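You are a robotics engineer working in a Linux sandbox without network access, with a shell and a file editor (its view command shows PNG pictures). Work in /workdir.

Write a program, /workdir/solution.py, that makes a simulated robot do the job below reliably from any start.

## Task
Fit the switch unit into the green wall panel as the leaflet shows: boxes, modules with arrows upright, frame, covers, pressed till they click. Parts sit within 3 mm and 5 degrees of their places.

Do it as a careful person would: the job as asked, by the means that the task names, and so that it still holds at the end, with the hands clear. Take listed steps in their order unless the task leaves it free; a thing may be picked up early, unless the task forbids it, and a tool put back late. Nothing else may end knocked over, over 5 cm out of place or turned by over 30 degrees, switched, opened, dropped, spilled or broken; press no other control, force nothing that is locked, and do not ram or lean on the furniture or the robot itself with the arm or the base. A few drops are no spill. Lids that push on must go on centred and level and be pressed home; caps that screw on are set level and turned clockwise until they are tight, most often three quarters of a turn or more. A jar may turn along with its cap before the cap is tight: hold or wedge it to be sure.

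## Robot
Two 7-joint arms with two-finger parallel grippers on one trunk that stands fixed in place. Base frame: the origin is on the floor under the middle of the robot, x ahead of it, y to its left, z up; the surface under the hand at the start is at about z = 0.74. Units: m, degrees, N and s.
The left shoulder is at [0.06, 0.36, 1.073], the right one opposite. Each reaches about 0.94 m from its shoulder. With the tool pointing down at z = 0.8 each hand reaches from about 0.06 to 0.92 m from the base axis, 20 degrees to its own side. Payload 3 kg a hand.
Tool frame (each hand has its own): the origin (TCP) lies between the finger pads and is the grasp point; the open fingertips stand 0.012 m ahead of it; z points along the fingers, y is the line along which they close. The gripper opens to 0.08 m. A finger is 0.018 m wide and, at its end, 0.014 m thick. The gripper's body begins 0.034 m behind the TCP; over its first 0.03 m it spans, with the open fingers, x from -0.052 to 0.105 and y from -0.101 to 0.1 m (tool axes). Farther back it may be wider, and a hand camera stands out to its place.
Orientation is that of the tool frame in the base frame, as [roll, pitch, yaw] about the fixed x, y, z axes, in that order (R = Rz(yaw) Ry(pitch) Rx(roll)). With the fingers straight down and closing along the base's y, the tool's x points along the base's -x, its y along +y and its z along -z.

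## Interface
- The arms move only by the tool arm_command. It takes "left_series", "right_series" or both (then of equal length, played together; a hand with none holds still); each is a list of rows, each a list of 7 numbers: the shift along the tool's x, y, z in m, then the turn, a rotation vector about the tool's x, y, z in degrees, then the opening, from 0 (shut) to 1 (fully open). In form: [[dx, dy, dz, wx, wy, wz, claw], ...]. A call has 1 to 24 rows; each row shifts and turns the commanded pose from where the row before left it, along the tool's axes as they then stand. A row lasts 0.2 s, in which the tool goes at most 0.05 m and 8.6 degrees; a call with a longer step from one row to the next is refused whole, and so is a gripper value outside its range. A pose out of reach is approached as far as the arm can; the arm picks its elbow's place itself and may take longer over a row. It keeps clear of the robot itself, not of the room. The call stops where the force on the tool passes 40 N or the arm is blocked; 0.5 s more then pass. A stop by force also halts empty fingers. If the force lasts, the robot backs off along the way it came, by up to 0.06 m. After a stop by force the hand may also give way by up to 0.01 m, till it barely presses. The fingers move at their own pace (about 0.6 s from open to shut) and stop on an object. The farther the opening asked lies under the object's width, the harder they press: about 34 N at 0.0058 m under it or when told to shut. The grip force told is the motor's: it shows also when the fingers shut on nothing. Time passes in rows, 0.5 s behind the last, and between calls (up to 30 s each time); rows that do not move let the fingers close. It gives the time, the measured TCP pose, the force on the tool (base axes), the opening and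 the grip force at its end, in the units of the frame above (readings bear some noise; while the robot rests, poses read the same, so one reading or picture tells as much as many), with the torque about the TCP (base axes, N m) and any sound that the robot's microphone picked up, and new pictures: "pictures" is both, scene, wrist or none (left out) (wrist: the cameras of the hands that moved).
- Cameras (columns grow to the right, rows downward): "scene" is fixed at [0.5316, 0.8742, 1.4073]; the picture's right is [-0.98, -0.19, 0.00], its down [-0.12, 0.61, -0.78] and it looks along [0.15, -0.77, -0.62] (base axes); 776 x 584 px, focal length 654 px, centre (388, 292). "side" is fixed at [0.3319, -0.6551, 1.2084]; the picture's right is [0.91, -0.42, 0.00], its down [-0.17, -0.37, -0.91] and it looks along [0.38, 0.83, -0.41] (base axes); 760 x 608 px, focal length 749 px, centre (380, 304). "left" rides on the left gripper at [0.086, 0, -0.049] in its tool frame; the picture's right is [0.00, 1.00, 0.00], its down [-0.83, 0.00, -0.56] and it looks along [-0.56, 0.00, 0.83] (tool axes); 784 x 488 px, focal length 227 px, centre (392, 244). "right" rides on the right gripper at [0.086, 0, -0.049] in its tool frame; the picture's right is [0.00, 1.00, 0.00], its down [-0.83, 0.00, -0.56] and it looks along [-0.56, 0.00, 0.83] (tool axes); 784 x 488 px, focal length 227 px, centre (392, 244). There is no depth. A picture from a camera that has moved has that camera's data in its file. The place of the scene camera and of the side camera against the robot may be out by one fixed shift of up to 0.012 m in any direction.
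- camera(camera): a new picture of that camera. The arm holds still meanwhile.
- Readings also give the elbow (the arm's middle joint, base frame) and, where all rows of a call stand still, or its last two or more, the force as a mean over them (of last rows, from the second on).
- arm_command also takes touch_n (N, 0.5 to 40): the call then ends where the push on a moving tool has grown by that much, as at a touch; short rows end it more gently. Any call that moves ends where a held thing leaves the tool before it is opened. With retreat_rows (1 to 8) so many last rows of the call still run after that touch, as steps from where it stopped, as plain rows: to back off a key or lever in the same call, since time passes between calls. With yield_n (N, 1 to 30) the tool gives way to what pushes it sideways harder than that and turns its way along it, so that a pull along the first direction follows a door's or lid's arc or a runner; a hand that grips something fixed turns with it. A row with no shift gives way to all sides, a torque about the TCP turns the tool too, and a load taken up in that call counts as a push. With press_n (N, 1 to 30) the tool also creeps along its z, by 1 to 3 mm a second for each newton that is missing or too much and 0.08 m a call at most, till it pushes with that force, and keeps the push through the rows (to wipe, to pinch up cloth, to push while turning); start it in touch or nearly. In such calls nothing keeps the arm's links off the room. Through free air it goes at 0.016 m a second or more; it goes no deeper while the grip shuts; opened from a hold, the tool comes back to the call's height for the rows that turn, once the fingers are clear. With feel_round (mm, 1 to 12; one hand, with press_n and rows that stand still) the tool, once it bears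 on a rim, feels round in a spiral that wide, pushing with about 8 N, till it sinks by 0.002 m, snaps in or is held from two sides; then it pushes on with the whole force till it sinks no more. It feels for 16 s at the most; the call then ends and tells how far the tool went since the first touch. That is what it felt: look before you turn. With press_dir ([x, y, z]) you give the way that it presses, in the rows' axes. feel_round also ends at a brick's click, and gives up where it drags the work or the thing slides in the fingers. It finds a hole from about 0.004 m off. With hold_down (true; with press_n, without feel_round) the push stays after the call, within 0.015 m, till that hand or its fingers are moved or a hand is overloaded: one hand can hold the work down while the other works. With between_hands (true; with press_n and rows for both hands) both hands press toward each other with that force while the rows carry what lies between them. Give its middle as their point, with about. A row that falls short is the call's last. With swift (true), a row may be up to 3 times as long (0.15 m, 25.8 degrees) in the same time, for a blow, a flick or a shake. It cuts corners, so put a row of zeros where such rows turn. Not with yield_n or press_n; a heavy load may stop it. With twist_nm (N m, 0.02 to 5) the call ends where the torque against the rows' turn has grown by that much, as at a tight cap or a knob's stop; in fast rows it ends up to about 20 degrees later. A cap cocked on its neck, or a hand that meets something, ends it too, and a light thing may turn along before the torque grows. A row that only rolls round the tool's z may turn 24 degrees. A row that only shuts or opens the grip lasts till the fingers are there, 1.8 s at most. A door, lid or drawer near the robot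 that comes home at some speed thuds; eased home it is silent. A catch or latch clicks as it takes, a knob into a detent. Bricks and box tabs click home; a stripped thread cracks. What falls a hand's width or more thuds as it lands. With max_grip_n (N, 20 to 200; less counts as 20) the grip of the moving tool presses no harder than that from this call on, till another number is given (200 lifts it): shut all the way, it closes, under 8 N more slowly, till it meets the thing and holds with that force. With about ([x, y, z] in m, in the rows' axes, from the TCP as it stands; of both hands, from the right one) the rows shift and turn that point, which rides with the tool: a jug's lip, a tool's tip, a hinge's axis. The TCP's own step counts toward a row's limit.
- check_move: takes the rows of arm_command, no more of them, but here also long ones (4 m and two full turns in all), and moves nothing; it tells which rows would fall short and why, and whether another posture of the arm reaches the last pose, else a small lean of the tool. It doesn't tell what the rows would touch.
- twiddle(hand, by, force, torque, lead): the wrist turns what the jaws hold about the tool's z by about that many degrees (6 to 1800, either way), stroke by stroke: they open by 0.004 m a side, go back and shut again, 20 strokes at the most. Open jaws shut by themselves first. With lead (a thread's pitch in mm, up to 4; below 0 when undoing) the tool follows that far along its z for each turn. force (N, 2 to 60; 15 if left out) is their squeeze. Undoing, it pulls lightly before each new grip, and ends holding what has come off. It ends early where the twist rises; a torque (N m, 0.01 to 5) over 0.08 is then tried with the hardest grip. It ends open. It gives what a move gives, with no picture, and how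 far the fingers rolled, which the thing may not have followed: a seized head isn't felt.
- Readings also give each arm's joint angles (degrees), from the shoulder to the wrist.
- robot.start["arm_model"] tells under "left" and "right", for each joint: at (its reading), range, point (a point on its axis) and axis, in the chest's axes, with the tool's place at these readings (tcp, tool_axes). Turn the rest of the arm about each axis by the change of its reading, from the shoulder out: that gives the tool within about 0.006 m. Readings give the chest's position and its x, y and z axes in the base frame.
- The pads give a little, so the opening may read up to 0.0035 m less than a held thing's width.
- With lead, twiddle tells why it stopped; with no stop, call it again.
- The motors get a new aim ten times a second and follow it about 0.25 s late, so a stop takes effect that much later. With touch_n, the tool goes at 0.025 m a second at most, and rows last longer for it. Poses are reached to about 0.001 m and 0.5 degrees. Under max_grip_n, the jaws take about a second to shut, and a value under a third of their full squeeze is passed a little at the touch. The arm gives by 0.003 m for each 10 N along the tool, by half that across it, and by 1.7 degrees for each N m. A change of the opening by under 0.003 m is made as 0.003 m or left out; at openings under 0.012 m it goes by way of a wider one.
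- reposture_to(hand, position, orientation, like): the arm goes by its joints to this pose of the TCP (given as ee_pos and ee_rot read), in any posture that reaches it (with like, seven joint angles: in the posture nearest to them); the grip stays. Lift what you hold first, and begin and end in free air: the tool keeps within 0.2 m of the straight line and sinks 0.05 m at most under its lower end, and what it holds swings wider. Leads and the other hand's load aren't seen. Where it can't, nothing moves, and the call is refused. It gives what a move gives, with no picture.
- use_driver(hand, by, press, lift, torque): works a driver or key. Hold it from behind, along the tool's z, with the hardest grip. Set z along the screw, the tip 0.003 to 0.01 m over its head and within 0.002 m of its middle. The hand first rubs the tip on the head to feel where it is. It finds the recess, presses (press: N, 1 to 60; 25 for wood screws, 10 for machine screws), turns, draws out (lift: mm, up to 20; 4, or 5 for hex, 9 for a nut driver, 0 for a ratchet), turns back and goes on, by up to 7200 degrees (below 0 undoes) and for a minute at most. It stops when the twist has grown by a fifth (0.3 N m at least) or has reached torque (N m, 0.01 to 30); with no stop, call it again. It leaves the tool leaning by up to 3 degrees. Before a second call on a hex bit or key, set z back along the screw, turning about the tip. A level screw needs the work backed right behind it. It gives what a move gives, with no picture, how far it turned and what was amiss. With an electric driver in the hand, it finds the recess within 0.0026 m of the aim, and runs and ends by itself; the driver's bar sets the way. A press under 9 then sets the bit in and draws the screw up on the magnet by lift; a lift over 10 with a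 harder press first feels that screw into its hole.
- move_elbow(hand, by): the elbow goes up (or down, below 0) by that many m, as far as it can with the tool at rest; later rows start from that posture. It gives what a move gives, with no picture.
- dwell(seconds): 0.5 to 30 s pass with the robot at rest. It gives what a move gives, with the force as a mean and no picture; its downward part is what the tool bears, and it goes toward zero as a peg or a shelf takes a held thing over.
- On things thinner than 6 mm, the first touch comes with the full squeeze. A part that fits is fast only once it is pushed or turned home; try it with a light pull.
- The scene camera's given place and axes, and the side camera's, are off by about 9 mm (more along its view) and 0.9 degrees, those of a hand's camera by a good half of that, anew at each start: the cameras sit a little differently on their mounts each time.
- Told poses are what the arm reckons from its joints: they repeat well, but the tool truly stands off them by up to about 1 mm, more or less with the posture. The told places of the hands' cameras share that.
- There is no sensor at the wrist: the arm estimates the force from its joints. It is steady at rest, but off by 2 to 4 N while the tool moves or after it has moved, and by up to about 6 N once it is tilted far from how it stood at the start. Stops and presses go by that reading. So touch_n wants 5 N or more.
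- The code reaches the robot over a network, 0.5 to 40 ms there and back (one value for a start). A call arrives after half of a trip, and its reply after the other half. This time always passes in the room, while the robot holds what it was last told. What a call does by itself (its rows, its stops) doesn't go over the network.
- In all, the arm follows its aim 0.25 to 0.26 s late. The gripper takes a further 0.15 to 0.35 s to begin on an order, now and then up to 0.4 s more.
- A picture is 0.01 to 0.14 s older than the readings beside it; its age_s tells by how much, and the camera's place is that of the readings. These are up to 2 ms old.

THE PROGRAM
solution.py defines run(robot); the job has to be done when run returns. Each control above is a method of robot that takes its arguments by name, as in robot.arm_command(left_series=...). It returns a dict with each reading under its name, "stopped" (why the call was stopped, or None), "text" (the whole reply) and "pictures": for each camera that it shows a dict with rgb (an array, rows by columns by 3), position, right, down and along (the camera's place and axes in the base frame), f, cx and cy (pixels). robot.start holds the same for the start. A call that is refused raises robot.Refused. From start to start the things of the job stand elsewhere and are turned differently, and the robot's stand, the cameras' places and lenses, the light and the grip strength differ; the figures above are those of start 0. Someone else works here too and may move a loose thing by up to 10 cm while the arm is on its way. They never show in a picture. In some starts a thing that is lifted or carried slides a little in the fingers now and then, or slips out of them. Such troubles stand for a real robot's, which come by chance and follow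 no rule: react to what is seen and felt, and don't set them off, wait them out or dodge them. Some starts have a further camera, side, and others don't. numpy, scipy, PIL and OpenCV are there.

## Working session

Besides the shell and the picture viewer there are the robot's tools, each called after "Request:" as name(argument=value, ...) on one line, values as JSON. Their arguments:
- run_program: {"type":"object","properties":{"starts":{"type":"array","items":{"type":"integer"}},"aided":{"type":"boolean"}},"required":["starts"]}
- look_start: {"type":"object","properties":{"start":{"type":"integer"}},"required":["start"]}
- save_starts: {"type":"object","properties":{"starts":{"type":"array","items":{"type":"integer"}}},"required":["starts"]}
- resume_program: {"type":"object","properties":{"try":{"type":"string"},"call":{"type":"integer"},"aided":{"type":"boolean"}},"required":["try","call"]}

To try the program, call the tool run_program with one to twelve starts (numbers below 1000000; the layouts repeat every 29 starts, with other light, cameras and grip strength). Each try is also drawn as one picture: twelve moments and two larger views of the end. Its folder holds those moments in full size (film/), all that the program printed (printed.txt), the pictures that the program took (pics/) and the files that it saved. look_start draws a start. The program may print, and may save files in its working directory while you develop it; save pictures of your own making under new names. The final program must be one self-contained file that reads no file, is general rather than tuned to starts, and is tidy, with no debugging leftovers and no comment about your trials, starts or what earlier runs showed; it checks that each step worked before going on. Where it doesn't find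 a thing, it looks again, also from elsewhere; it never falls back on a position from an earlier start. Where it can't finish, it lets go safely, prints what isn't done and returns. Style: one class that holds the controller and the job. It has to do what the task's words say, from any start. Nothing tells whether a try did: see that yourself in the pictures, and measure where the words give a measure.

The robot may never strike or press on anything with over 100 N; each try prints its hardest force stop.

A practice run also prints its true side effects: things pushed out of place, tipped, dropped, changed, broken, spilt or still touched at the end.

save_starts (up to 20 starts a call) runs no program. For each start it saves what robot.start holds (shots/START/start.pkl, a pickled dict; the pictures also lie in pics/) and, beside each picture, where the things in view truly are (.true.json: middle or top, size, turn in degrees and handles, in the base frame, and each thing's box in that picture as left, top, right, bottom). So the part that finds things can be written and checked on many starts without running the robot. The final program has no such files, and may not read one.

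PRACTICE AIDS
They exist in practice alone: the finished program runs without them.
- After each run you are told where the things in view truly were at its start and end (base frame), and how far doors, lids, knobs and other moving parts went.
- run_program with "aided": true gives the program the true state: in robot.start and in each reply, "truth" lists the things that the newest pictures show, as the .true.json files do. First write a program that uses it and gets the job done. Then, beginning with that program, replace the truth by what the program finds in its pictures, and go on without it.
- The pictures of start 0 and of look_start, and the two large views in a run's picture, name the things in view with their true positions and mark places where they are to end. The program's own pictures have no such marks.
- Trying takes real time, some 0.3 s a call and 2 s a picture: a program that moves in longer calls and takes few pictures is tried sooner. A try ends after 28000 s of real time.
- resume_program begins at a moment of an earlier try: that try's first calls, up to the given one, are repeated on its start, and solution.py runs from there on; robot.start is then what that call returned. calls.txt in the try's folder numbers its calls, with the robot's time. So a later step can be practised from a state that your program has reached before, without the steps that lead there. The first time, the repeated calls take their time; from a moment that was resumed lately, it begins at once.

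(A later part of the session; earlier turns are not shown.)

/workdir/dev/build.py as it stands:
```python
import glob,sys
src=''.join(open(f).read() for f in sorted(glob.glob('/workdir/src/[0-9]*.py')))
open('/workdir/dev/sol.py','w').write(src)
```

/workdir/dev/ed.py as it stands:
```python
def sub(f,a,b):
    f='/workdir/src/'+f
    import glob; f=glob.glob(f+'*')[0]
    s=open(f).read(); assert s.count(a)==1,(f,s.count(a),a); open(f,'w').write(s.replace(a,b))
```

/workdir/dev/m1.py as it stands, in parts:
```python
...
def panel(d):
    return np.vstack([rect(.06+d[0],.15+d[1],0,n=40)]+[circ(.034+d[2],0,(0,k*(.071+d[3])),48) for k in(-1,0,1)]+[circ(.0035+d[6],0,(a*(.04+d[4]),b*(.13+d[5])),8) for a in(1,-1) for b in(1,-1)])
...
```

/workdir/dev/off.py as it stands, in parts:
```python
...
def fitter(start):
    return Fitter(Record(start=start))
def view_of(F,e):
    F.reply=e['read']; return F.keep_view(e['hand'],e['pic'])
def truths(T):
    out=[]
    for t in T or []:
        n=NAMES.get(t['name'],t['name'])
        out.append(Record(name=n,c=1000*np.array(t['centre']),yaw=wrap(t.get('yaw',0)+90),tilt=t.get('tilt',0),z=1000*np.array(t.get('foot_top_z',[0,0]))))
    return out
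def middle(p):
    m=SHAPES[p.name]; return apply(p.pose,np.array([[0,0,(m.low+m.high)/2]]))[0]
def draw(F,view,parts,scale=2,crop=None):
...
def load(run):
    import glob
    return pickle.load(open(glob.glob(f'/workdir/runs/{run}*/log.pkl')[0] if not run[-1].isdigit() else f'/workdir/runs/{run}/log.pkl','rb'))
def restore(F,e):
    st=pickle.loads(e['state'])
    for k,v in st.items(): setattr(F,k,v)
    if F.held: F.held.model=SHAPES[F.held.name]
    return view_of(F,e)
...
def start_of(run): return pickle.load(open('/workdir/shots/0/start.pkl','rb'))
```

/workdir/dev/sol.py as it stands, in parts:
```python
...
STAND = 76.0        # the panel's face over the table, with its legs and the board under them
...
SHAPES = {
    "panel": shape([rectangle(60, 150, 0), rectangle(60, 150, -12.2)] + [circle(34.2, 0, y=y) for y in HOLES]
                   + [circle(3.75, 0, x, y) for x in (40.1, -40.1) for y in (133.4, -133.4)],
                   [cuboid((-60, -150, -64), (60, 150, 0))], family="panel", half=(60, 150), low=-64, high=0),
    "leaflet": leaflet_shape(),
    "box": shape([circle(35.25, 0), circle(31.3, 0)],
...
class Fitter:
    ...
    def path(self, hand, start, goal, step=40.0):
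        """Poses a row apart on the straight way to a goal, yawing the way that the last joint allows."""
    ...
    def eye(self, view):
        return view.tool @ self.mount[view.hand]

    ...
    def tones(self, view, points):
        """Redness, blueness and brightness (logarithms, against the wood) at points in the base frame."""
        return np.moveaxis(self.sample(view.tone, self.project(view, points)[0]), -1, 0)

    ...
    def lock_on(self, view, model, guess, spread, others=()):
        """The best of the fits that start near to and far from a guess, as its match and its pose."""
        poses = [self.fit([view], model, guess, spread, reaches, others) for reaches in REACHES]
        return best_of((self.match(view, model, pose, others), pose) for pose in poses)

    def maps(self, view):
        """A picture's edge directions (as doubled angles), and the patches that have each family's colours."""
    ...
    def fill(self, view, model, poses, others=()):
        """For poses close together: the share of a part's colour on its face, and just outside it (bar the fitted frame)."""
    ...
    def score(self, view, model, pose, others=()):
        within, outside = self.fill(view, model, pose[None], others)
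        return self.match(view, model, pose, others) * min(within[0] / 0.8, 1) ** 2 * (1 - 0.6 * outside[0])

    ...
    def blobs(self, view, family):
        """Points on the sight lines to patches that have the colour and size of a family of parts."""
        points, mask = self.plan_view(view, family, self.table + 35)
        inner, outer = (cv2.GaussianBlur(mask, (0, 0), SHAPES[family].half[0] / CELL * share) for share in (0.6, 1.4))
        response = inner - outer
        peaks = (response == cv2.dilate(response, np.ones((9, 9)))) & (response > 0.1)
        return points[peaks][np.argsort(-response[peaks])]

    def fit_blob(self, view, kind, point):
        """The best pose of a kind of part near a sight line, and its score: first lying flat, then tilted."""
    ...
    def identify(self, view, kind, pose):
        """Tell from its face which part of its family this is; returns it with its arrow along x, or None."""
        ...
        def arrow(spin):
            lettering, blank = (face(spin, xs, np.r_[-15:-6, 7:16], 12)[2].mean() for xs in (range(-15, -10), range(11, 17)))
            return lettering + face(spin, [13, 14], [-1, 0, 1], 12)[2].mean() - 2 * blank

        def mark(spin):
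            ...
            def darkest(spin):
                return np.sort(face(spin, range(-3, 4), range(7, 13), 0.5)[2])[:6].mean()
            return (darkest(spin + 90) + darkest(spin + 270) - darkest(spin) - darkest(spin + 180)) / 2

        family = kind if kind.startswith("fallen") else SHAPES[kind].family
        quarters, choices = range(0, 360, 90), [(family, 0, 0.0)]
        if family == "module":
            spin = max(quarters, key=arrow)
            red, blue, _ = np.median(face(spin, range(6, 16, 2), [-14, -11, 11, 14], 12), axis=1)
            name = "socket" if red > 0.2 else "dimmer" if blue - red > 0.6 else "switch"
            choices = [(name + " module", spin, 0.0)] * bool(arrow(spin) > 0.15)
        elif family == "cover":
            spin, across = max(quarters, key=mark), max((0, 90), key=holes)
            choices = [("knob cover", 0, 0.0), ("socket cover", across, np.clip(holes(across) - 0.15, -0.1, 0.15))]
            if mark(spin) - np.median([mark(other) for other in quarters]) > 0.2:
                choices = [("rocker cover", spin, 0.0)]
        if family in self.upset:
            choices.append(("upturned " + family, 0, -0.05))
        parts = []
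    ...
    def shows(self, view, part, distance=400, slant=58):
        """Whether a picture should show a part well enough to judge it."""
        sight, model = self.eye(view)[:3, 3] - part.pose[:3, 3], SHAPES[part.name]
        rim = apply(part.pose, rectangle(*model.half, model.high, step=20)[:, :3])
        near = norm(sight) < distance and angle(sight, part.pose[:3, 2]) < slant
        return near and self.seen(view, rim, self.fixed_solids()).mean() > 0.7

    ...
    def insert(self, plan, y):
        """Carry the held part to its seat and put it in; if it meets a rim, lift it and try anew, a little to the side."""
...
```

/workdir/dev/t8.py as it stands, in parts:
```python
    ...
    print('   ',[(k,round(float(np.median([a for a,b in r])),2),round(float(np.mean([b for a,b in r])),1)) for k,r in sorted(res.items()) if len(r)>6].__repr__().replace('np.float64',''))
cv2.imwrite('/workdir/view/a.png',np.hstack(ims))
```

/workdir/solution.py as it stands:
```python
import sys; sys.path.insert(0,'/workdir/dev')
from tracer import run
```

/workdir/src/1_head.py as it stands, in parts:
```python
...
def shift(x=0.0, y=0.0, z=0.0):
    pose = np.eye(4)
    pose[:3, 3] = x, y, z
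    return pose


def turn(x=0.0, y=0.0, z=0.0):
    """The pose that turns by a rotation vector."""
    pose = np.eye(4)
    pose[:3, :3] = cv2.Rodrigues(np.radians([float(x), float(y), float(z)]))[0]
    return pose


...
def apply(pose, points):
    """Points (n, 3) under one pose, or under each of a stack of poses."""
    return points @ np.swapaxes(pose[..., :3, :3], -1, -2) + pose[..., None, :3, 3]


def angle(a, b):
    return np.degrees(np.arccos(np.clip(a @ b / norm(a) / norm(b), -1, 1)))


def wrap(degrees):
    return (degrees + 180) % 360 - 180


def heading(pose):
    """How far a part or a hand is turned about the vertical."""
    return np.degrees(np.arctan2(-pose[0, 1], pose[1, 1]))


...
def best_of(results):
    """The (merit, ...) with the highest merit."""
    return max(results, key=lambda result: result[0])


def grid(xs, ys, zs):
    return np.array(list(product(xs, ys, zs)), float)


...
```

```bash
cd /workdir && cp dev/final_v1.py solution.py; grep -n -E "PLAN socket m|confirm.*socket m|survey|Trying" runs/041_start4022/trace.txt | cut -c1-330; echo; grep -n -E "PLAN|confirm|survey|Trying|left the|heard: [^s]" runs/041_start4007/trace.txt | cut -c1-330; cat dev/off.py
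```

```text
3:[10 32s] survey ('right', ['box', 'module', 'cover', 'frame']) ['frame 0.90 752,100,769 y-0 t0', 'socket module 0.85 493,-131,772 y97 t16', 'dimmer module 0.82 724,-81,780 y-123 t0', 'knob cover 0.79 763,-226,763 y16 t1', 'switch module 0.69 554,-249,779 y32 t0']
6:[21 87s] survey ('left', ['box', 'module', 'cover', 'frame']) ['box 0.97 575,317,799 y-5 t0', 'box 0.96 680,317,799 y-0 t0', 'box 0.96 692,419,799 y5 t0', 'frame 0.90 752,100,769 y-0 t0', 'socket module 0.85 493,-131,772 y97 t16', 'socket cover 0.82 786,281,765 y28 t0', 'dimmer module 0.82 724,-81,780 y-123 t0', 'knob cover 0.
75:[144 270s] PLAN socket module -71.0 right (90, 0) lean 0 cost 7 gape 62 
76:[146 275s]  confirm False socket module 0.00 492.54 -130.91 771.92 yaw 97.2 tilt 16.1
77:[151 290s] survey ('right', ['module'], 0, 250) ['frame 0.90 752,100,769 y-0 t0', 'socket module 0.87 492,-131,772 y97 t16', 'socket cover 0.82 786,281,765 y28 t0', 'knob cover 0.79 763,-226,763 y16 t1', 'rocker cover 0.70 810,398,761 y93 t20']
78:[151 290s] PLAN socket module -71.0 right (90, 0) lean 0 cost 7 gape 62 
79:[153 297s]  confirm False socket module 0.00 492.04 -130.91 771.76 yaw 97.1 tilt 15.9
80:[158 312s] survey ('right', ['module'], 0, 250) ['frame 0.90 752,100,769 y-0 t0', 'socket module 0.87 493,-131,772 y97 t16', 'socket cover 0.82 786,281,765 y28 t0', 'knob cover 0.79 763,-226,763 y16 t1', 'rocker cover 0.70 810,398,761 y93 t20']
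81:[158 312s] PLAN socket module -71.0 right (90, 0) lean 0 cost 7 gape 62 
83:[165 334s] survey ('right', ['module'], 0, 250) ['frame 0.90 752,100,769 y-0 t0', 'socket module 0.85 492,-131,772 y97 t16', 'socket cover 0.82 786,281,765 y28 t0', 'knob cover 0.79 763,-226,763 y16 t1', 'rocker cover 0.70 810,398,761 y93 t20']
84:[165 334s] PLAN socket module -71.0 right (90, 0) lean 0 cost 7 gape 62 
86:[172 355s] survey ('right', ['module'], 0, 250) ['frame 0.90 752,100,769 y-0 t0', 'socket module 0.87 492,-131,772 y97 t16', 'socket cover 0.82 786,281,765 y28 t0', 'knob cover 0.79 763,-226,763 y16 t1', 'rocker cover 0.70 810,398,761 y93 t20']
87:[172 355s] PLAN socket module -71.0 right (90, 0) lean 0 cost 7 gape 62 
89:Trying again: the socket module was not where it seemed to be.
91:[179 373s] PLAN socket module -71.0 right (90, 0) lean 0 cost 7 gape 62 
92:[182 385s]  confirm True socket module 0.77 492.49 -132.17 772.80 yaw 97.0 tilt 16.1

3:[10 32s] survey ('right', ['box', 'module', 'cover', 'frame']) ['socket module 0.84 426,-145,768 y-130 t0', 'dimmer module 0.72 701,-231,781 y-59 t1', 'switch module 0.69 530,-394,779 y30 t0', 'knob cover 0.67 684,-404,764 y40 t0']
6:[21 89s] survey ('left', ['box', 'module', 'cover', 'frame']) ['box 0.96 525,167,799 y-3 t1', 'box 0.95 630,167,799 y-5 t0', 'box 0.95 615,272,799 y-0 t0', 'socket module 0.84 426,-145,768 y-130 t0', 'socket cover 0.83 768,168,761 y91 t16', 'dimmer module 0.72 701,-231,781 y-59 t1', 'switch module 0.69 530,-394,779 y30 t0', 'r
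7:[21 89s] PLAN box 0.0 left (210, 0) lean 0 cost 0 gape 80 
8:[22 115s]  confirm True box 1.06 614.85 271.26 799.49 yaw 0.0 tilt 0.1
20:[43 141s] PLAN box 71.0 left (270, 0) lean 0 cost 0 gape 80 
21:[45 146s]  confirm True box 1.12 630.62 167.28 799.29 yaw -5.0 tilt 0.4
33:[66 172s] PLAN box -71.0 left (270, 0) lean 0 cost 0 gape 80 
34:[68 176s]  confirm True box 1.11 525.56 167.25 799.42 yaw -2.5 tilt 0.1
46:[88 202s] PLAN dimmer module 0.0 right (180, 0) lean 0 cost 3 gape 62 
47:[91 212s]  confirm True dimmer module 0.94 701.57 -230.55 780.25 yaw -58.6 tilt 0.1
60:[114 237s] PLAN switch module 71.0 right (0, 0) lean 0 cost 1 gape 62 
61:[116 244s]  confirm True switch module 0.96 529.82 -392.63 779.99 yaw 30.2 tilt 0.0
64:      call 121 t 252.1 | stopped in row 14 (right hand): the held thing left the tool; the commanded pose is now the measured one []
65:Trying again: the right hand was stopped: stopped in row 14 (right hand): the held thing left the tool; the commanded pose is now the measured one.
67:[126 266s] PLAN switch module 71.0 right (0, 0) lean 0 cost 3 gape 74 
68:[128 276s]  confirm False upturned module 0.00 514.49 -50.86 836.47 yaw 48.1 tilt 10.5
69:[132 292s] survey ('right', ['module'], 0, 250) ['socket module 0.84 426,-145,768 y-130 t0', 'socket cover 0.83 768,168,761 y91 t16', 'rocker cover 0.68 705,270,765 y-20 t1', 'knob cover 0.67 684,-404,764 y40 t0', 'fallen module 0.58 677,-109,791 y180 t4', 'upturned module 0.46 514,-45,835 y54 t5']
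70:[132 292s] PLAN switch module 71.0 right (180, 0) lean 5 cost 6 gape 80 
71:[134 309s]  confirm False fallen module 0.00 677.00 -108.99 790.83 yaw 179.6 tilt 3.6
72:[137 323s] survey ('right', ['module'], 0, 250) ['socket module 0.84 426,-145,768 y-130 t0', 'socket cover 0.83 768,168,761 y91 t16', 'rocker cover 0.68 705,270,765 y-20 t1', 'knob cover 0.67 684,-404,764 y40 t0', 'upturned module 0.46 514,-45,835 y54 t5', 'fallen module 0.00 677,-109,791 y180 t4']
73:[143 351s] survey ('left', ['module'], 0, 250) ['socket module 0.84 426,-145,768 y-130 t0', 'socket cover 0.83 768,168,761 y91 t16', 'rocker cover 0.68 705,270,765 y-20 t1', 'knob cover 0.67 684,-404,764 y40 t0', 'upturned module 0.46 514,-45,835 y54 t5', 'fallen module 0.00 677,-109,791 y180 t4']
74:[148 380s] survey ('right', ['module'], 0, 0) ['socket module 0.84 426,-145,768 y-130 t0', 'socket cover 0.83 768,168,761 y91 t16', 'switch module 0.72 510,-49,850 y48 t24', 'rocker cover 0.68 705,270,765 y-20 t1', 'knob cover 0.67 684,-404,764 y40 t0', 'fallen module 0.00 677,-109,791 y180 t4']
75:[148 380s] PLAN switch module 71.0 right (0, 0) lean 0 cost 8 gape 62 
76:[151 400s]  confirm True switch module 0.89 509.96 -47.83 851.68 yaw 48.2 tilt 23.7
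88:Trying again: there is no way to take the socket module.
90:[179 437s] PLAN socket module -71.0 left (0, 0) lean 35 cost 96 gape 62 
91:[182 458s]  confirm True socket module 1.06 427.32 -145.12 767.79 yaw -129.9 tilt 0.3
102:[207 496s] survey ('left', ['frame'], 0, 250) ['socket cover 0.83 768,168,761 y91 t16', 'rocker cover 0.68 705,270,765 y-20 t1', 'knob cover 0.67 684,-404,764 y40 t0']
103:[212 524s] survey ('right', ['frame'], 0, 250) ['socket cover 0.83 768,168,761 y91 t16', 'rocker cover 0.68 705,270,765 y-20 t1', 'knob cover 0.67 684,-404,764 y40 t0']
104:[217 554s] survey ('left', ['frame'], 0, 0) ['socket cover 0.83 768,168,761 y91 t16', 'rocker cover 0.68 705,270,765 y-20 t1', 'knob cover 0.67 684,-404,764 y40 t0']
105:[222 585s] survey ('right', ['frame'], 0, 0) ['socket cover 0.83 768,168,761 y91 t16', 'rocker cover 0.68 705,270,765 y-20 t1', 'knob cover 0.67 684,-404,764 y40 t0']
106:[227 617s] survey ('left', ['frame'], -130, 150) ['frame 0.90 700,-50,769 y0 t0', 'socket cover 0.83 768,168,761 y91 t16', 'rocker cover 0.68 705,270,765 y-20 t1', 'knob cover 0.67 684,-404,764 y40 t0']
107:[227 617s] PLAN frame 0.0 left (180, 35.5) lean 0 cost 0 gape 36 
108:[229 633s]  confirm True frame 1.12 700.32 -49.49 769.19 yaw 0.1 tilt 0.1
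115:[241 648s] PLAN socket cover -71.0 left (270, 0) lean 5 cost 13 gape 70 
116:[244 656s]  confirm True socket cover 1.00 767.95 169.32 760.03 yaw 91.0 tilt 16.1
130:[270 688s] PLAN rocker cover 71.0 left (0, 0) lean 0 cost 1 gape 70 
131:[272 693s]  confirm True rocker cover 0.95 705.24 269.87 763.83 yaw -20.1 tilt 0.8
151:[310 735s] PLAN knob cover 0.0 right (0, 0) lean 0 cost 2 gape 70 
152:[313 743s]  confirm True knob cover 0.89 684.08 -402.98 764.63 yaw 39.9 tilt 1.4
155:      call 318 t 750.3 | stopped in row 6 (right hand): the held thing left the tool; the commanded pose is now the measured one []
156:Trying again: the right hand was stopped: stopped in row 6 (right hand): the held thing left the tool; the commanded pose is now the measured one.
158:[323 768s] PLAN knob cover 0.0 right (0, 0) lean 0 cost 1 gape 70 
159:[325 780s]  confirm True knob cover 0.96 680.31 -381.87 764.86 yaw 46.9 tilt 0.5
import sys,pickle,json,time; sys.path.insert(0,'/workdir/dev')
import build
import numpy as np, cv2
from sol import *
np.set_printoptions(precision=2,suppress=True,linewidth=170)
NAMES={'grey triple frame':'frame','orange cavity box':'box','black switch module':'switch module','blue dimmer module':'dimmer module','red socket module':'socket module','green wall panel':'panel'}
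def fitter(start):
    return Fitter(Record(start=start))
def view_of(F,e):
    F.reply=e['read']; return F.keep_view(e['hand'],e['pic'])
def truths(T):
    out=[]
    for t in T or []:
        n=NAMES.get(t['name'],t['name'])
        out.append(Record(name=n,c=1000*np.array(t['centre']),yaw=wrap(t.get('yaw',0)+90),tilt=t.get('tilt',0),z=1000*np.array(t.get('foot_top_z',[0,0]))))
    return out
def middle(p):
    m=SHAPES[p.name]; return apply(p.pose,np.array([[0,0,(m.low+m.high)/2]]))[0]
def draw(F,view,parts,scale=2,crop=None):
    im=(np.exp(view.image)-40).clip(0,255).astype(np.uint8)[...,::-1]
    im=cv2.resize(im,None,fx=scale,fy=scale,interpolation=cv2.INTER_CUBIC)
    for p in parts:
        e=F.visible_edges(view,SHAPES[p.name],p.pose,[s for q in parts if q is not p for s in F.solids_of(q)])
        if len(e):
            for u in F.project(view,apply(p.pose,e[:,:3]))[0]:
                cv2.circle(im,tuple(np.round(((u+.5)*scale-.5)*8).astype(int).tolist()),8,(255,0,255),-1,cv2.LINE_AA,3)
    if crop: im=im[crop[1]*scale:crop[3]*scale,crop[0]*scale:crop[2]*scale]
    return im
def load(run):
    import glob
    return pickle.load(open(glob.glob(f'/workdir/runs/{run}*/log.pkl')[0] if not run[-1].isdigit() else f'/workdir/runs/{run}/log.pkl','rb'))
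def restore(F,e):
    st=pickle.loads(e['state'])
    for k,v in st.items(): setattr(F,k,v)
    if F.held: F.held.model=SHAPES[F.held.name]
    return view_of(F,e)
def draw_status(F,view,model,pose,others=(),scale=1.25):
    im=(np.exp(view.image)-40).clip(0,255).astype(np.uint8)[...,::-1]
    im=cv2.resize(im,None,fx=scale,fy=scale,interpolation=cv2.INTER_CUBIC)
    e=F.visible_edges(view,model,pose,others)
    _,way,w=F.trace(view,e,pose,2)
    for u,a,b in zip(F.project(view,apply(pose,e[:,:3]))[0],way,w):
        c=(0,0,255) if b<0.5 else (0,255,0) if abs(a)<0.7 else (255,0,0)
        cv2.circle(im,tuple(np.round(((u+.5)*scale-.5)*8).astype(int).tolist()),12,c,-1,cv2.LINE_AA,3)
    return im
def start_of(run): return pickle.load(open('/workdir/shots/0/start.pkl','rb'))
```

```bash
cd /workdir && cat > /tmp/a.py <<'E'
import sys; sys.path.insert(0,'/workdir/dev')
from off import *
L=load('041_start4022'); F=fitter(start_of(0))
for e in L:
    if e['call']<20: view_of(F,e)
ims=[]
for e in L:
    if e['call'] in (146,182):
        v=restore(F,e); F.table=F.panel.pose[2,3]-STAND
        part=[p for p in F.loose if p.name=='socket module'][0]; model=SHAPES[part.name]
        m,pose=best_of(F.lock_on(v, model, shift(z=z) @ part.pose, (8, 8, 4, 5, 5, 8)) for z in (0, -4, 4))
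        print(m,F.score(v,model,pose),F.fill(v,model,pose[None]),F.identify(v,part.name,pose) is not None)
        for spin in (0,90,180,270):
            face=lambda xs,ys,z:F.tones(v,apply(pose@turn(z=spin),grid(xs,ys,[z])))
            l,b=(face(xs,np.r_[-15:-6,7:16],12)[2].mean() for xs in (range(-15,-10),range(11,17)))
            print(spin,l-b,face([13,14],[-1,0,1],12)[2].mean()-b,np.median(face(range(6,16,2),[-14,-11,11,14],12),axis=1))
        ims.append(draw(F,v,[],3,(292,130,492,330))); ims.append(cv2.resize((F.maps(v)['module'][130:330,292:492]*255).astype(np.uint8).repeat(3,2),(600,600)))
cv2.imwrite('/workdir/view/a.png',np.vstack([np.hstack(ims[:2]),np.hstack(ims[2:])]))
E
python3 /tmp/a.py
```

```text
Traceback (most recent call last):
  File "/tmp/a.py", line 3, in <module>
    L=load('041_start4022'); F=fitter(start_of(0))
                               ~~~~~~^^^^^^^^^^^^^
  File "/workdir/dev/off.py", line 8, in fitter
    return Fitter(Record(start=start))
  File "/workdir/dev/sol.py", line 330, in __init__
    self.robot, self.reply, self.troubles = robot, robot.start, (Trouble, robot.Refused)
                                                                          ^^^^^^^^^^^^^
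AttributeError: 'types.SimpleNamespace' object has no attribute 'Refused'
```

View /workdir/view/a.png

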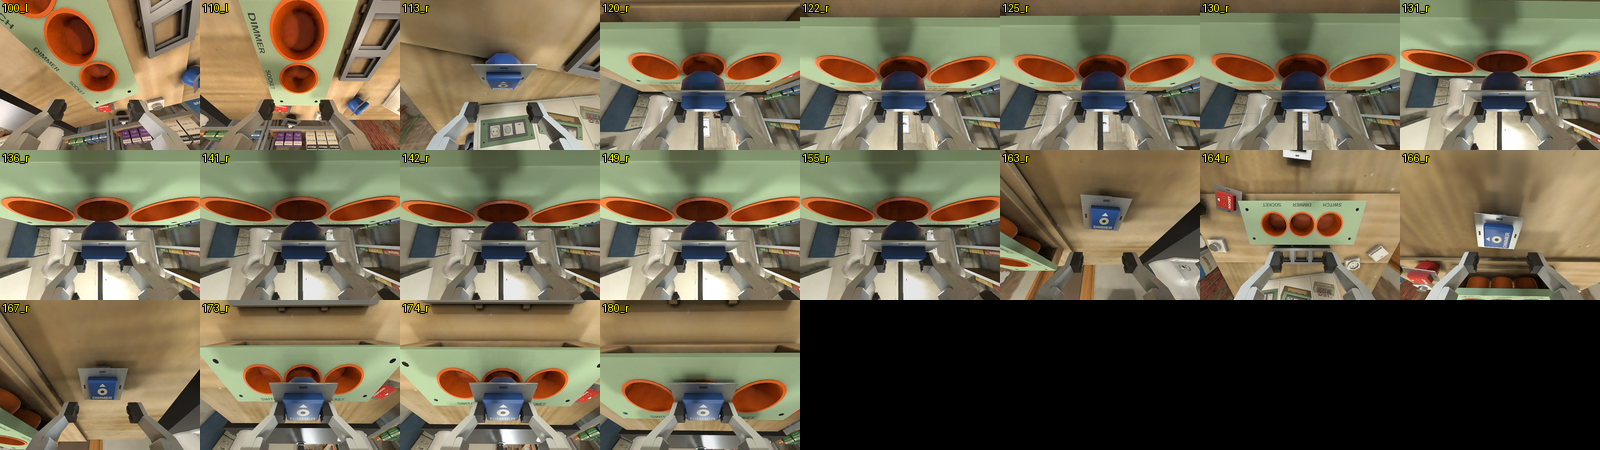

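```bash
cd /workdir && sed -i 's/Record(start=start)/Record(start=start,Refused=KeyError)/' dev/off.py && python3 /tmp/a.py
```

```text
0.8818177169080483 0.47813917877332 (array([0.6]), array([0.07])) True
0 -0.008895546 0.3872866 [0.14 0.32 0.17]
90 -0.30077258 -0.019394264 [0.02 0.33 0.34]
180 0.03043276 -0.19361942 [0.26 0.31 0.  ]
270 0.32383925 0.015735582 [0.19 0.32 0.09]
0.8879526580146364 0.5716954370411531 (array([0.65]), array([0.06])) True
0 0.067972265 0.45369533 [0.2  0.31 0.08]
90 -0.33195698 -0.031959802 [0.06 0.33 0.27]
180 -0.035983495 -0.17484148 [ 0.29  0.3  -0.03]
270 0.3595938 0.011442184 [ 0.25  0.3  -0.  ]
```

View /workdir/view/a.png

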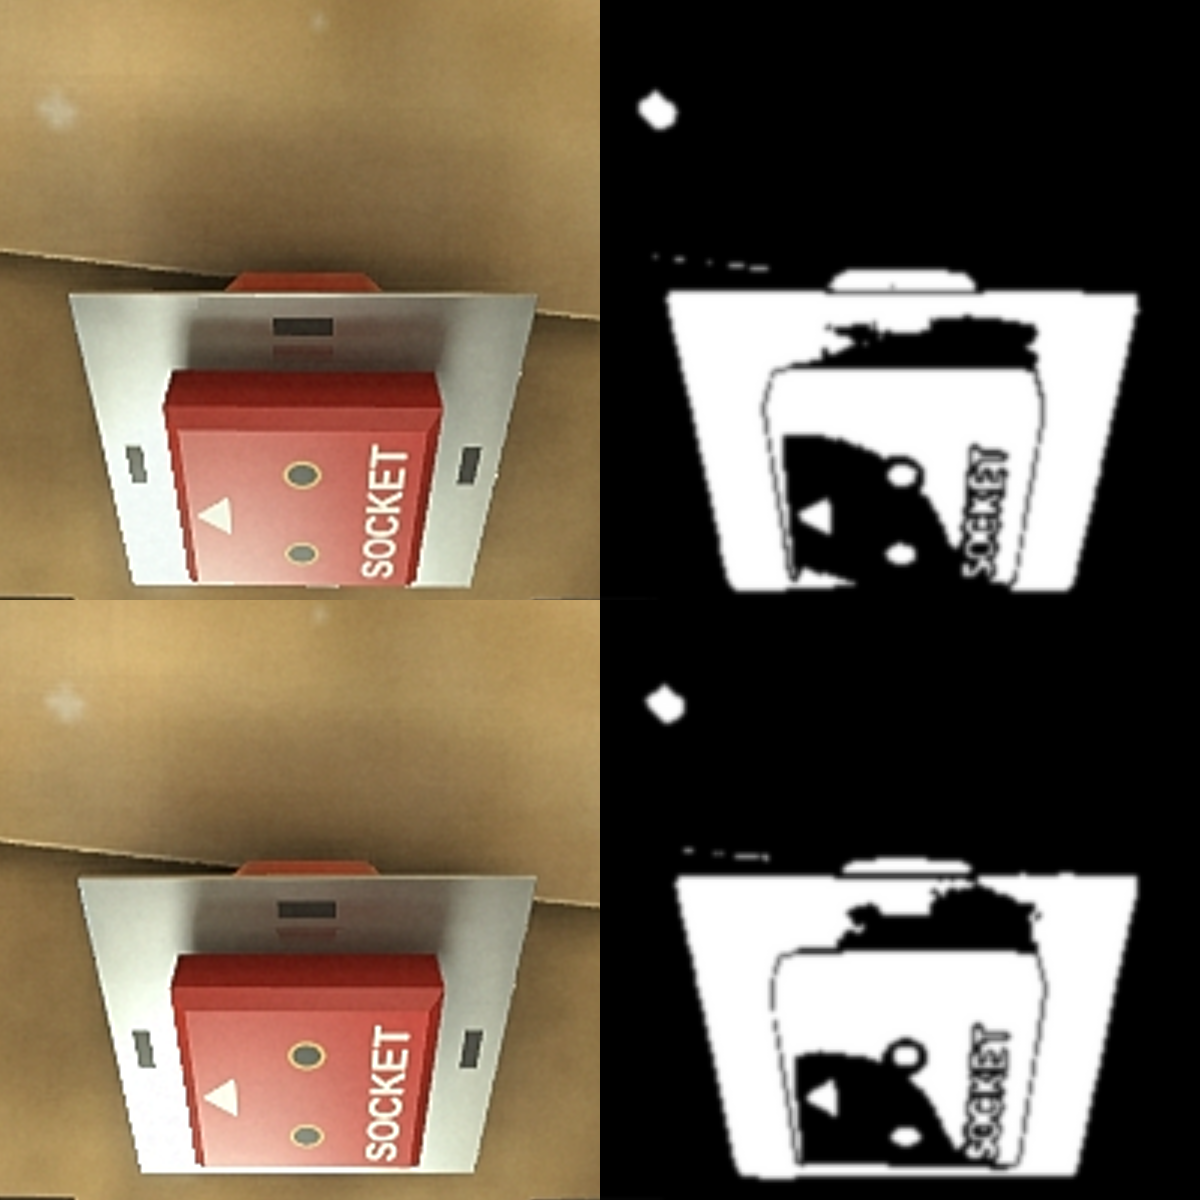

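```bash
cd /workdir && ls runs/*/log.pkl | wc -l; du -sh runs; ls runs/*/log.pkl | awk -F/ '{print substr($2,1,3)}' | uniq -c | tr '\n' ' '; cat > dev/faces.py <<'E'
import sys,glob; sys.path.insert(0,'/workdir/dev')
from off import *
out=[]
files=sorted(glob.glob('/workdir/runs/*/log.pkl'))
files=[f for f in files if int(f.split('/')[-2][:3])>=int(sys.argv[2])][int(sys.argv[1])::2]
for f in files:
    try: L=pickle.load(open(f,'rb'))
    except Exception as x: print(f,x); continue
    F=fitter(start_of(0))
    for i,e in enumerate(L):
        if 'state' not in e: break
        if e['tag'] not in('survey','fetch') and i>1 and e['hand'] in F.wood: continue
        try: v=restore(F,e)
        except Exception as x: continue
        if F.panel is None or e['tag'] not in('survey','fetch'): continue
        F.table=F.panel.pose[2,3]-STAND
        later=pickle.loads(L[min(i+2,len(L)-1)]['state'])['loose']
        parts={p.name:p for p in later+F.loose if p.score>0.5}
        T={t.name:t for t in truths(e['truth'])}
        for n,p in parts.items():
            if n not in T or not ('module' in n or 'cover' in n) or not F.shows(v,p,520,68): continue
            if norm(middle(p)[:2]-T[n].c[:2])>8: continue
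            m,pose=F.lock_on(v,SHAPES[n],p.pose,(4,4,3,3,3,3))
            if m<0.55: continue
            spin=90*round(wrap(T[n].yaw-heading(pose))/90); pose=pose@turn(z=spin)
            z=12 if 'module' in n else 3 if 'rocker' in n else 0.5
            s=np.arange(-28,29)
            patch=F.tones(v,apply(pose,grid(s,s,[z]))).reshape(3,57,57)
            sight=F.eye(v)[:3,3]-pose[:3,3]
            out.append(dict(run=f.split('/')[-2],call=e['call'],name=n,patch=patch,dist=norm(sight),slant=angle(sight,pose[:3,2]),m=m,spin=spin,pose=pose,
                fill=[float(a[0]) for a in F.fill(v,SHAPES[n],pose[None])]))
    print(f,len(out),flush=True)
pickle.dump(out,open(f'/tmp/faces{sys.argv[1]}.pkl','wb'))
E
(OMP_NUM_THREADS=1 python3 dev/faces.py 0 12 > /tmp/f0.txt 2>&1 &); OMP_NUM_THREADS=1 timeout 570 python3 dev/faces.py 1 12 > /tmp/f1.txt 2>&1; sleep 5; tail -n 2 /tmp/f0.txt /tmp/f1.txt
```

```text
62
6.8G	runs
      1 003       1 004       1 005       1 006       1 007       1 008      10 009       1 010       4 011       6 012       6 015       8 018       1 019       1 020       1 021       1 022       1 023       1 024       1 025       1 026       1 027       1 028       1 029       1 030       6 038       3 041 ==> /tmp/f0.txt <==
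/workdir/runs/041_start4007/log.pkl 425
/workdir/runs/041_start4022/log.pkl 460

==> /tmp/f1.txt <==
/workdir/runs/038_start3005/log.pkl 494
/workdir/runs/041_start4020/log.pkl 514
```

```bash
cd /workdir && cat > /tmp/b.py <<'E'
import pickle,numpy as np,cv2
np.set_printoptions(precision=2,suppress=True,linewidth=170)
D=pickle.load(open('/tmp/faces0.pkl','rb'))+pickle.load(open('/tmp/faces1.pkl','rb'))
M=[d for d in D if 'module' in d['name']]
def at(P,xs,ys): return P[np.ix_(np.array(list(xs))+28,np.array(list(ys))+28)]
ys=np.r_[-15:-6,7:16]
def old(P): return at(P,range(-15,-10),ys).mean()+at(P,[13,14],[-1,0,1]).mean()-2*at(P,range(11,17),ys).mean()
def th(P,k):
    Q=np.zeros_like(P); c=P[10:47,10:47]; Q[10:47,10:47]=cv2.morphologyEx(c,cv2.MORPH_TOPHAT,np.ones((k,k))); return Q
def local(P):
    let=at(P,range(-15,-10),ys).mean()-at(P,[-18,-17,-9,-8],ys).mean()
    arr=at(P,[13,14],[-1,0,1]).mean()-at(P,[13,14],[-9,-8,8,9]).mean()
    blank=at(P,range(11,16),ys).mean()-at(P,[8,9,17,18],ys).mean()
    return let+arr-blank
def ratio(P):
    let=at(P,range(-15,-10),ys).mean()-at(P,[-8,-7,-6],ys).mean()
    return let+at(P,[13,14],[-1,0,1]).mean()-at(P,range(11,17),ys).mean()
for nm,f,pre in (('old',old,lambda P:P),('th9',old,lambda P:th(P,9)),('th11',old,lambda P:th(P,11)),('th15',old,lambda P:th(P,15)),('local',local,lambda P:P)):
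    r=[]
    for d in M:
        P=pre(d['patch'][2]); s=[f(np.rot90(P,k)) for k in range(4)]
        r.append((s[0],s[0]-max(s[1:]),max(s[1:])))
    r=np.array(r); print(nm,len(r),'value',np.percentile(r[:,0],[0,1,5,50]),'margin',np.percentile(r[:,1],[0,0.5,1,2,5,50]),'wrong max',np.percentile(r[:,2],[50,95,99,100]))
    for i in np.argsort(r[:,1])[:6]: d=M[i]; print('    ',d['run'],d['call'],d['name'],round(d['dist']),round(d['slant']),'m%.2f'%d['m'],r[i])
for n in ('switch','dimmer','socket'):
    A=[d for d in M if n in d['name']]
    med=np.array([[np.median(at(d['patch'][0],range(6,16,2),[-14,-11,11,14])),np.median(at(d['patch'][1]-d['patch'][0],range(6,16,2),[-14,-11,11,14]))] for d in A])
    s=range(-16,17,2)
    hi=np.array([[np.percentile(at(d['patch'][0],s,s),80),np.percentile(at(d['patch'][1]-d['patch'][0],s,s),80)] for d in A])
    print(n,len(A),'red',np.percentile(med[:,0],[0,1,50,99,100]),'b-r',np.percentile(med[:,1],[0,1,50,99,100]))
    print('      hi red',np.percentile(hi[:,0],[0,1,50,99,100]),'b-r',np.percentile(hi[:,1],[0,1,50,99,100]), 'fill',np.percentile([d['fill'][0] for d in A],[0,1,5,50]))
E
python3 /tmp/b.py
```

```text
old 310 value [0.33 0.46 0.95 1.88] margin [0.01 0.05 0.12 0.69 1.01 1.84] wrong max [0.01 0.22 0.35 0.39]
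     041_start4022 160 socket module 125 44 m0.89 [0.33 0.01 0.33]
     041_start4022 146 socket module 125 45 m0.88 [0.38 0.04 0.34]
     041_start4022 167 socket module 125 44 m0.92 [0.41 0.06 0.35]
     041_start4022 174 socket module 125 44 m0.89 [0.46 0.11 0.34]
     041_start4022 153 socket module 125 44 m0.87 [0.48 0.14 0.34]
     041_start4022 182 socket module 126 43 m0.89 [0.52 0.15 0.37]
th9 310 value [0.39 0.67 0.81 1.62] margin [0.38 0.4  0.66 0.75 0.84 1.63] wrong max [-0.06  0.22  0.27  0.28]
     012_start3 8 dimmer module 314 45 m0.82 [0.39 0.38 0.01]
     015_start3 8 dimmer module 316 45 m0.83 [0.41 0.39 0.01]
     018_start2055 8 dimmer module 332 47 m0.82 [0.44 0.41 0.03]
     015_start28 117 socket module 208 58 m0.89 [0.75 0.66 0.1 ]
     041_start4022 160 socket module 125 44 m0.89 [ 0.66  0.7  -0.04]
     041_start4022 146 socket module 125 45 m0.88 [0.73 0.72 0.01]
th11 310 value [0.47 0.66 0.85 1.77] margin [0.46 0.49 0.66 0.75 0.9  1.71] wrong max [-0.05  0.17  0.21  0.22]
     012_start3 8 dimmer module 314 45 m0.82 [0.47 0.46 0.01]
     015_start3 8 dimmer module 316 45 m0.83 [0.48 0.47 0.01]
     018_start2055 8 dimmer module 332 47 m0.82 [0.54 0.51 0.03]
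     015_start28 117 socket module 208 58 m0.89 [0.75 0.66 0.1 ]
     041_start4022 160 socket module 125 44 m0.89 [ 0.65  0.69 -0.03]
     041_start4022 146 socket module 125 45 m0.88 [0.72 0.71 0.01]
th15 310 value [0.58 0.69 0.9  1.8 ] margin [0.56 0.59 0.65 0.76 0.96 1.75] wrong max [-0.05  0.2   0.24  0.27]
     012_start3 8 dimmer module 314 45 m0.82 [0.58 0.56 0.02]
     015_start3 8 dimmer module 316 45 m0.83 [0.58 0.58 0.  ]
     018_start2055 8 dimmer module 332 47 m0.82 [0.61 0.6  0.01]
     015_start28 117 socket module 208 58 m0.89 [0.75 0.65 0.1 ]
     041_start4022 160 socket module 125 44 m0.89 [ 0.68  0.69 -0.  ]
     041_start4022 146 socket module 125 45 m0.88 [0.72 0.7  0.02]
local 310 value [0.6  0.78 0.9  1.82] margin [0.59 0.64 0.66 0.73 0.84 1.61] wrong max [0.1  0.41 0.5  0.53]
     012_start3 8 dimmer module 314 45 m0.82 [0.6  0.59 0.  ]
     015_start3 8 dimmer module 316 45 m0.83 [ 0.61  0.63 -0.02]
     018_start2097 8 dimmer module 289 37 m0.76 [0.84 0.66 0.19]
     041_start4022 146 socket module 125 45 m0.88 [0.81 0.66 0.14]
     038_start2097 8 dimmer module 291 37 m0.75 [0.84 0.67 0.18]
     041_start4022 160 socket module 125 44 m0.89 [0.78 0.69 0.09]
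switch 67 red [-0.2  -0.19 -0.15 -0.09 -0.08] b-r [0.22 0.27 0.41 0.5  0.52]
      hi red [-0.17 -0.17 -0.14 -0.08 -0.07] b-r [0.23 0.29 0.42 0.51 0.52] fill [0.87 0.89 0.96 1.  ]
dimmer 106 red [-0.68 -0.68 -0.53 -0.36 -0.36] b-r [0.99 1.   1.3  1.51 1.53]
      hi red [-0.23 -0.22 -0.19 -0.15 -0.13] b-r [0.98 1.01 1.31 1.51 1.53] fill [0.96 0.97 0.99 1.  ]
socket 137 red [0.14 0.16 0.89 1.09 1.09] b-r [-1.04 -1.04 -0.73  0.15  0.19]
      hi red [0.29 0.3  0.9  1.09 1.09] b-r [-0.5  -0.49 -0.15  0.28  0.3 ] fill [0.6  0.64 0.67 0.87]
```

```bash
cd /workdir && cat > /tmp/c.py <<'E'
exec(open('/tmp/b.py').read().split('for nm,f,pre')[0])
def mask(P,new):
    red,blue,light=P
    green = (red < -0.2) & (blue < 0.2) & (blue > -0.1) & (light > -0.5)
    azure, scarlet = blue - red > 0.85, (red > 0.3) & (blue > -0.15)
    plain = (red < -0.03) & (blue > 0.09) & (blue - red > 0.17) & ~green & ~azure
    if new: scarlet=scarlet|((red>=-0.03)&(blue>new))
    return plain|azure|scarlet
A=[d for d in M if 'socket' in d['name']]
for new in (0,0.2,0.15,0.1): print(new,np.percentile([mask(d['patch'],new).mean() for d in A],[0,1,5,25,50]))
bad=np.hstack([d['patch'][:,~mask(d['patch'],0)] for d in A]); print(np.percentile(bad,[5,25,50,75,95],axis=1))
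H,_,_=np.histogram2d(bad[0],bad[1],[np.arange(-0.1,0.6,0.1),np.arange(-0.3,0.5,0.1)]); print(H.astype(int))
C=[d for d in D if 'cover' in d['name']]
def mark(P): return np.sort(at(P,range(-21,-12),range(-6,7)).ravel())[-25:].mean()
def dark(P): return np.sort(at(P,range(-3,4),range(7,13)).ravel())[:6].mean()
for n in ('rocker','knob','socket'):
    A=[d for d in C if n in d['name']]; r=[]
    for d in A:
        s=[mark(np.rot90(d['patch'][0],k)) for k in range(4)]; h=[dark(np.rot90(d['patch'][2],k)) for k in range(4)]
        r.append((max(s)-np.median(s),s[0]-max(s[1:]),(h[1]+h[3]-h[0]-h[2])/2))
    r=np.array(r); print(n,len(A),'\n',np.percentile(r,[0,1,5,50,95,99,100],axis=0).T,'fill',np.percentile([d['fill'][0] for d in A],[0,1,5,50]))
    near=np.array([d['dist']<160 for d in A]); print(' near',near.sum(),'\n',np.percentile(r[near],[0,1,5,50,95,99,100],axis=0).T)
E
python3 /tmp/c.py
```

```text
0 [0.39 0.55 0.6  0.73 0.8 ]
0.2 [0.64 0.65 0.71 0.83 0.91]
0.15 [0.65 0.66 0.74 0.84 0.92]
0.1 [0.65 0.67 0.74 0.85 0.92]
[[-0.03 -0.15 -0.79]
 [ 0.01  0.   -0.21]
 [ 0.06  0.19 -0.01]
 [ 0.17  0.26  0.15]
 [ 0.27  0.31  0.35]]
[[    0     9  2373 10448  1525  3563   897]
 [  104   836 13082  4937  2284 14355  2588]
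 [ 1281  1057   631  1107  2244 11409  1872]
 [  330   629   994  1012  2591  9995  1622]
 [   73   103     0     0     0     0     0]
 [   24    75     0     0     0     0     0]]
rocker 244 
 [[ 0.    0.15  0.25  0.39  0.65  0.71  0.73]
 [ 0.    0.15  0.25  0.39  0.65  0.71  0.73]
 [-0.24 -0.09 -0.02 -0.    0.03  0.1   0.16]] fill [0.76 0.83 0.94 0.98]
 near 53 
 [[ 0.39  0.4   0.46  0.6   0.71  0.73  0.73]
 [ 0.38  0.4   0.45  0.6   0.71  0.73  0.73]
 [-0.22 -0.16 -0.07 -0.    0.1   0.14  0.16]]
knob 206 
 [[ 0.    0.    0.    0.01  0.03  0.05  0.05]
 [-0.06 -0.05 -0.04 -0.02  0.01  0.02  0.03]
 [-0.37 -0.29 -0.14 -0.01  0.18  0.22  0.22]] fill [0.95 0.98 1.   1.  ]
 near 38 
 [[ 0.    0.    0.    0.02  0.04  0.05  0.05]
 [-0.05 -0.05 -0.04 -0.01  0.02  0.03  0.03]
 [-0.37 -0.36 -0.3  -0.01  0.19  0.21  0.21]]
socket 214 
 [[ 0.    0.    0.    0.02  0.08  0.25  1.01]
 [-1.   -0.3  -0.08 -0.02  0.04  0.07  0.21]
 [ 0.03  0.13  0.29  1.02  1.35  1.41  1.57]] fill [0.78 0.83 0.94 1.  ]
 near 33 
 [[ 0.    0.    0.    0.02  0.05  0.08  0.08]
 [-0.09 -0.08 -0.07 -0.01  0.04  0.04  0.04]
 [ 0.54  0.56  0.82  1.23  1.37  1.5   1.57]]
```

```bash
cd /workdir && python3 - <<'E'
import sys; sys.path.insert(0,'dev')
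from ed import sub
sub('3','''            azure, scarlet = blue - red > 0.85, (red > 0.3) & (blue > -0.15)
''','''            azure, scarlet = blue - red > 0.85, (red > 0.3) & (blue > -0.15) | (red > -0.03) & (blue > 0.15)
''')
sub('3','''            lettering, blank = (face(spin, xs, np.r_[-15:-6, 7:16], 12)[2].mean() for xs in (range(-15, -10), range(11, 17)))
            return lettering + face(spin, [13, 14], [-1, 0, 1], 12)[2].mean() - 2 * blank
''','''            """How well the white print, freed of glare, shows an arrow above and lettering below."""
            x, y = np.mgrid[-18:19, -18:19]
            ink = cv2.morphologyEx(face(spin, x[:, 0], y[0], 12)[2].reshape(x.shape), cv2.MORPH_TOPHAT, np.ones((15, 15)))
            lettering, blank = (ink[(abs(abs(y) - 11) < 5) & (abs(x - middle) < 3)].mean() for middle in (-13, 13.5))
            return lettering + ink[(abs(y) < 2) & (abs(x - 13.5) < 1)].mean() - 2 * blank
''')
sub('3','''            red, blue, _ = np.median(face(spin, range(6, 16, 2), [-14, -11, 11, 14], 12), axis=1)
            name = "socket" if red > 0.2 else "dimmer" if blue - red > 0.6 else "switch"
''','''            red, blue, _ = face(spin, range(-16, 17, 2), range(-16, 17, 2), 12)
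            name = "socket" if np.quantile(red, 0.8) > 0.1 else "dimmer" if np.quantile(blue - red, 0.8) > 0.7 else "switch"
''')
E
python3 /tmp/a.py | grep -v '^[0-9]* -\?0\.[0-9]* -\?0\.[0-9]* \[' ; cat > /tmp/d.py <<'E'
import sys; sys.path.insert(0,'/workdir/dev')
from off import *
L=load('041_start4007'); F=fitter(start_of(0))
for e in L:
    if e['call']<20: view_of(F,e)
ims=[]
true=Record(name='frame',pose=shift(700.3,-49.5,769.2))
for e in L:
    if e['tag']=='survey' and (e['call']<22 or 202<e['call']<228):
        v=restore(F,e); F.table=F.panel.pose[2,3]-STAND
        b=F.blobs(v,'frame'); d=norm(b[:,:2]-(700,-50),axis=1)
        m,p=F.lock_on(v,SHAPES['frame'],true.pose,(3,3,3,2,2,2))
        near=[i for i in range(len(b)) if abs(b[i,0]-700)<60 and abs(b[i,1]+50)<130]
        print(e['call'],e['hand'],'shows',F.shows(v,true,520,68),'m %.2f score %.2f'%(m,F.score(v,SHAPES['frame'],p)),[round(float(a[0]),2) for a in F.fill(v,SHAPES['frame'],p[None])],'blobs',len(b),[(i,b[i,:2].round().tolist(),round(F.fit_blob(v,'frame',b[i])[0],2)) for i in near])
        if 212<e['call']<223: ims.append(np.hstack([draw(F,v,[],1),(F.maps(v)['frame']*255).astype(np.uint8).repeat(3,2)]))
cv2.imwrite('/workdir/view/a.png',cv2.resize(np.vstack(ims),None,fx=.75,fy=.75))
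E
python3 /tmp/d.py
```

```text
0.8818177169080483 0.8377383797321245 (array([1.]), array([0.08])) True
0.8879526580146364 0.8546059548698689 (array([1.]), array([0.06])) True
8 right shows False m 0.91 score 0.76 [1.0, 0.28] blobs 13 [(5, [678.0, -24.0], np.float64(0.76)), (8, [666.0, -87.0], np.float64(0.59))]
10 right shows True m 0.95 score 0.86 [1.0, 0.16] blobs 14 [(10, [685.0, -100.0], np.float64(0.86)), (11, [685.0, -28.0], np.float64(0.86)), (12, [691.0, 32.0], np.float64(0.68))]
19 left shows False m 0.93 score 0.80 [0.99, 0.23] blobs 10 [(4, [675.0, -76.0], np.float64(0.8)), (5, [666.0, -16.0], np.float64(0.51))]
21 left shows True m 0.96 score 0.87 [1.0, 0.15] blobs 10 [(7, [692.0, -155.0], np.float64(0.76)), (8, [686.0, 4.0], np.float64(0.87)), (9, [686.0, -68.0], np.float64(0.87))]
205 left shows False m 0.94 score 0.82 [0.99, 0.2] blobs 10 [(6, [682.0, -76.0], np.float64(0.82)), (7, [670.0, -13.0], np.float64(0.82))]
207 left shows True m 0.95 score 0.87 [1.0, 0.15] blobs 11 [(8, [686.0, 3.0], np.float64(0.87)), (9, [686.0, -153.0], np.float64(0.79)), (10, [689.0, -69.0], np.float64(0.87))]
210 right shows False m 0.91 score 0.77 [1.0, 0.25] blobs 13 [(8, [684.0, -23.0], np.float64(0.77)), (9, [666.0, -86.0], np.float64(0.77))]
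212 right shows True m 0.95 score 0.86 [1.0, 0.15] blobs 13 [(10, [683.0, -102.0], np.float64(0.86)), (11, [686.0, -30.0], np.float64(0.86)), (12, [692.0, 30.0], np.float64(0.67))]
215 left shows True m 0.93 score 0.71 [1.0, 0.39] blobs 8 [(4, [750.0, -12.0], np.float64(0.18))]
217 left shows True m 0.94 score 0.86 [1.0, 0.14] blobs 12 [(8, [685.0, -11.0], np.float64(0.86)), (9, [685.0, -86.0], np.float64(0.86)), (10, [688.0, 34.0], np.float64(0.86)), (11, [682.0, -128.0], np.float64(0.86))]
220 right shows True m 0.93 score 0.71 [1.0, 0.4] blobs 8 [(4, [753.0, -13.0], np.float64(0.15))]
222 right shows True m 0.94 score 0.86 [1.0, 0.15] blobs 13 [(9, [686.0, -11.0], np.float64(0.86)), (10, [686.0, -89.0], np.float64(0.86)), (11, [686.0, 34.0], np.float64(0.86)), (12, [686.0, -134.0], np.float64(0.86))]
225 left shows False m 0.55 score 0.15 [0.42, 0.02] blobs 5 []
227 left shows True m 0.92 score 0.90 [1.0, 0.04] blobs 9 [(4, [711.0, -0.0], np.float64(0.9)), (5, [708.0, -129.0], np.float64(0.5)), (6, [708.0, -78.0], np.float64(0.9))]
```

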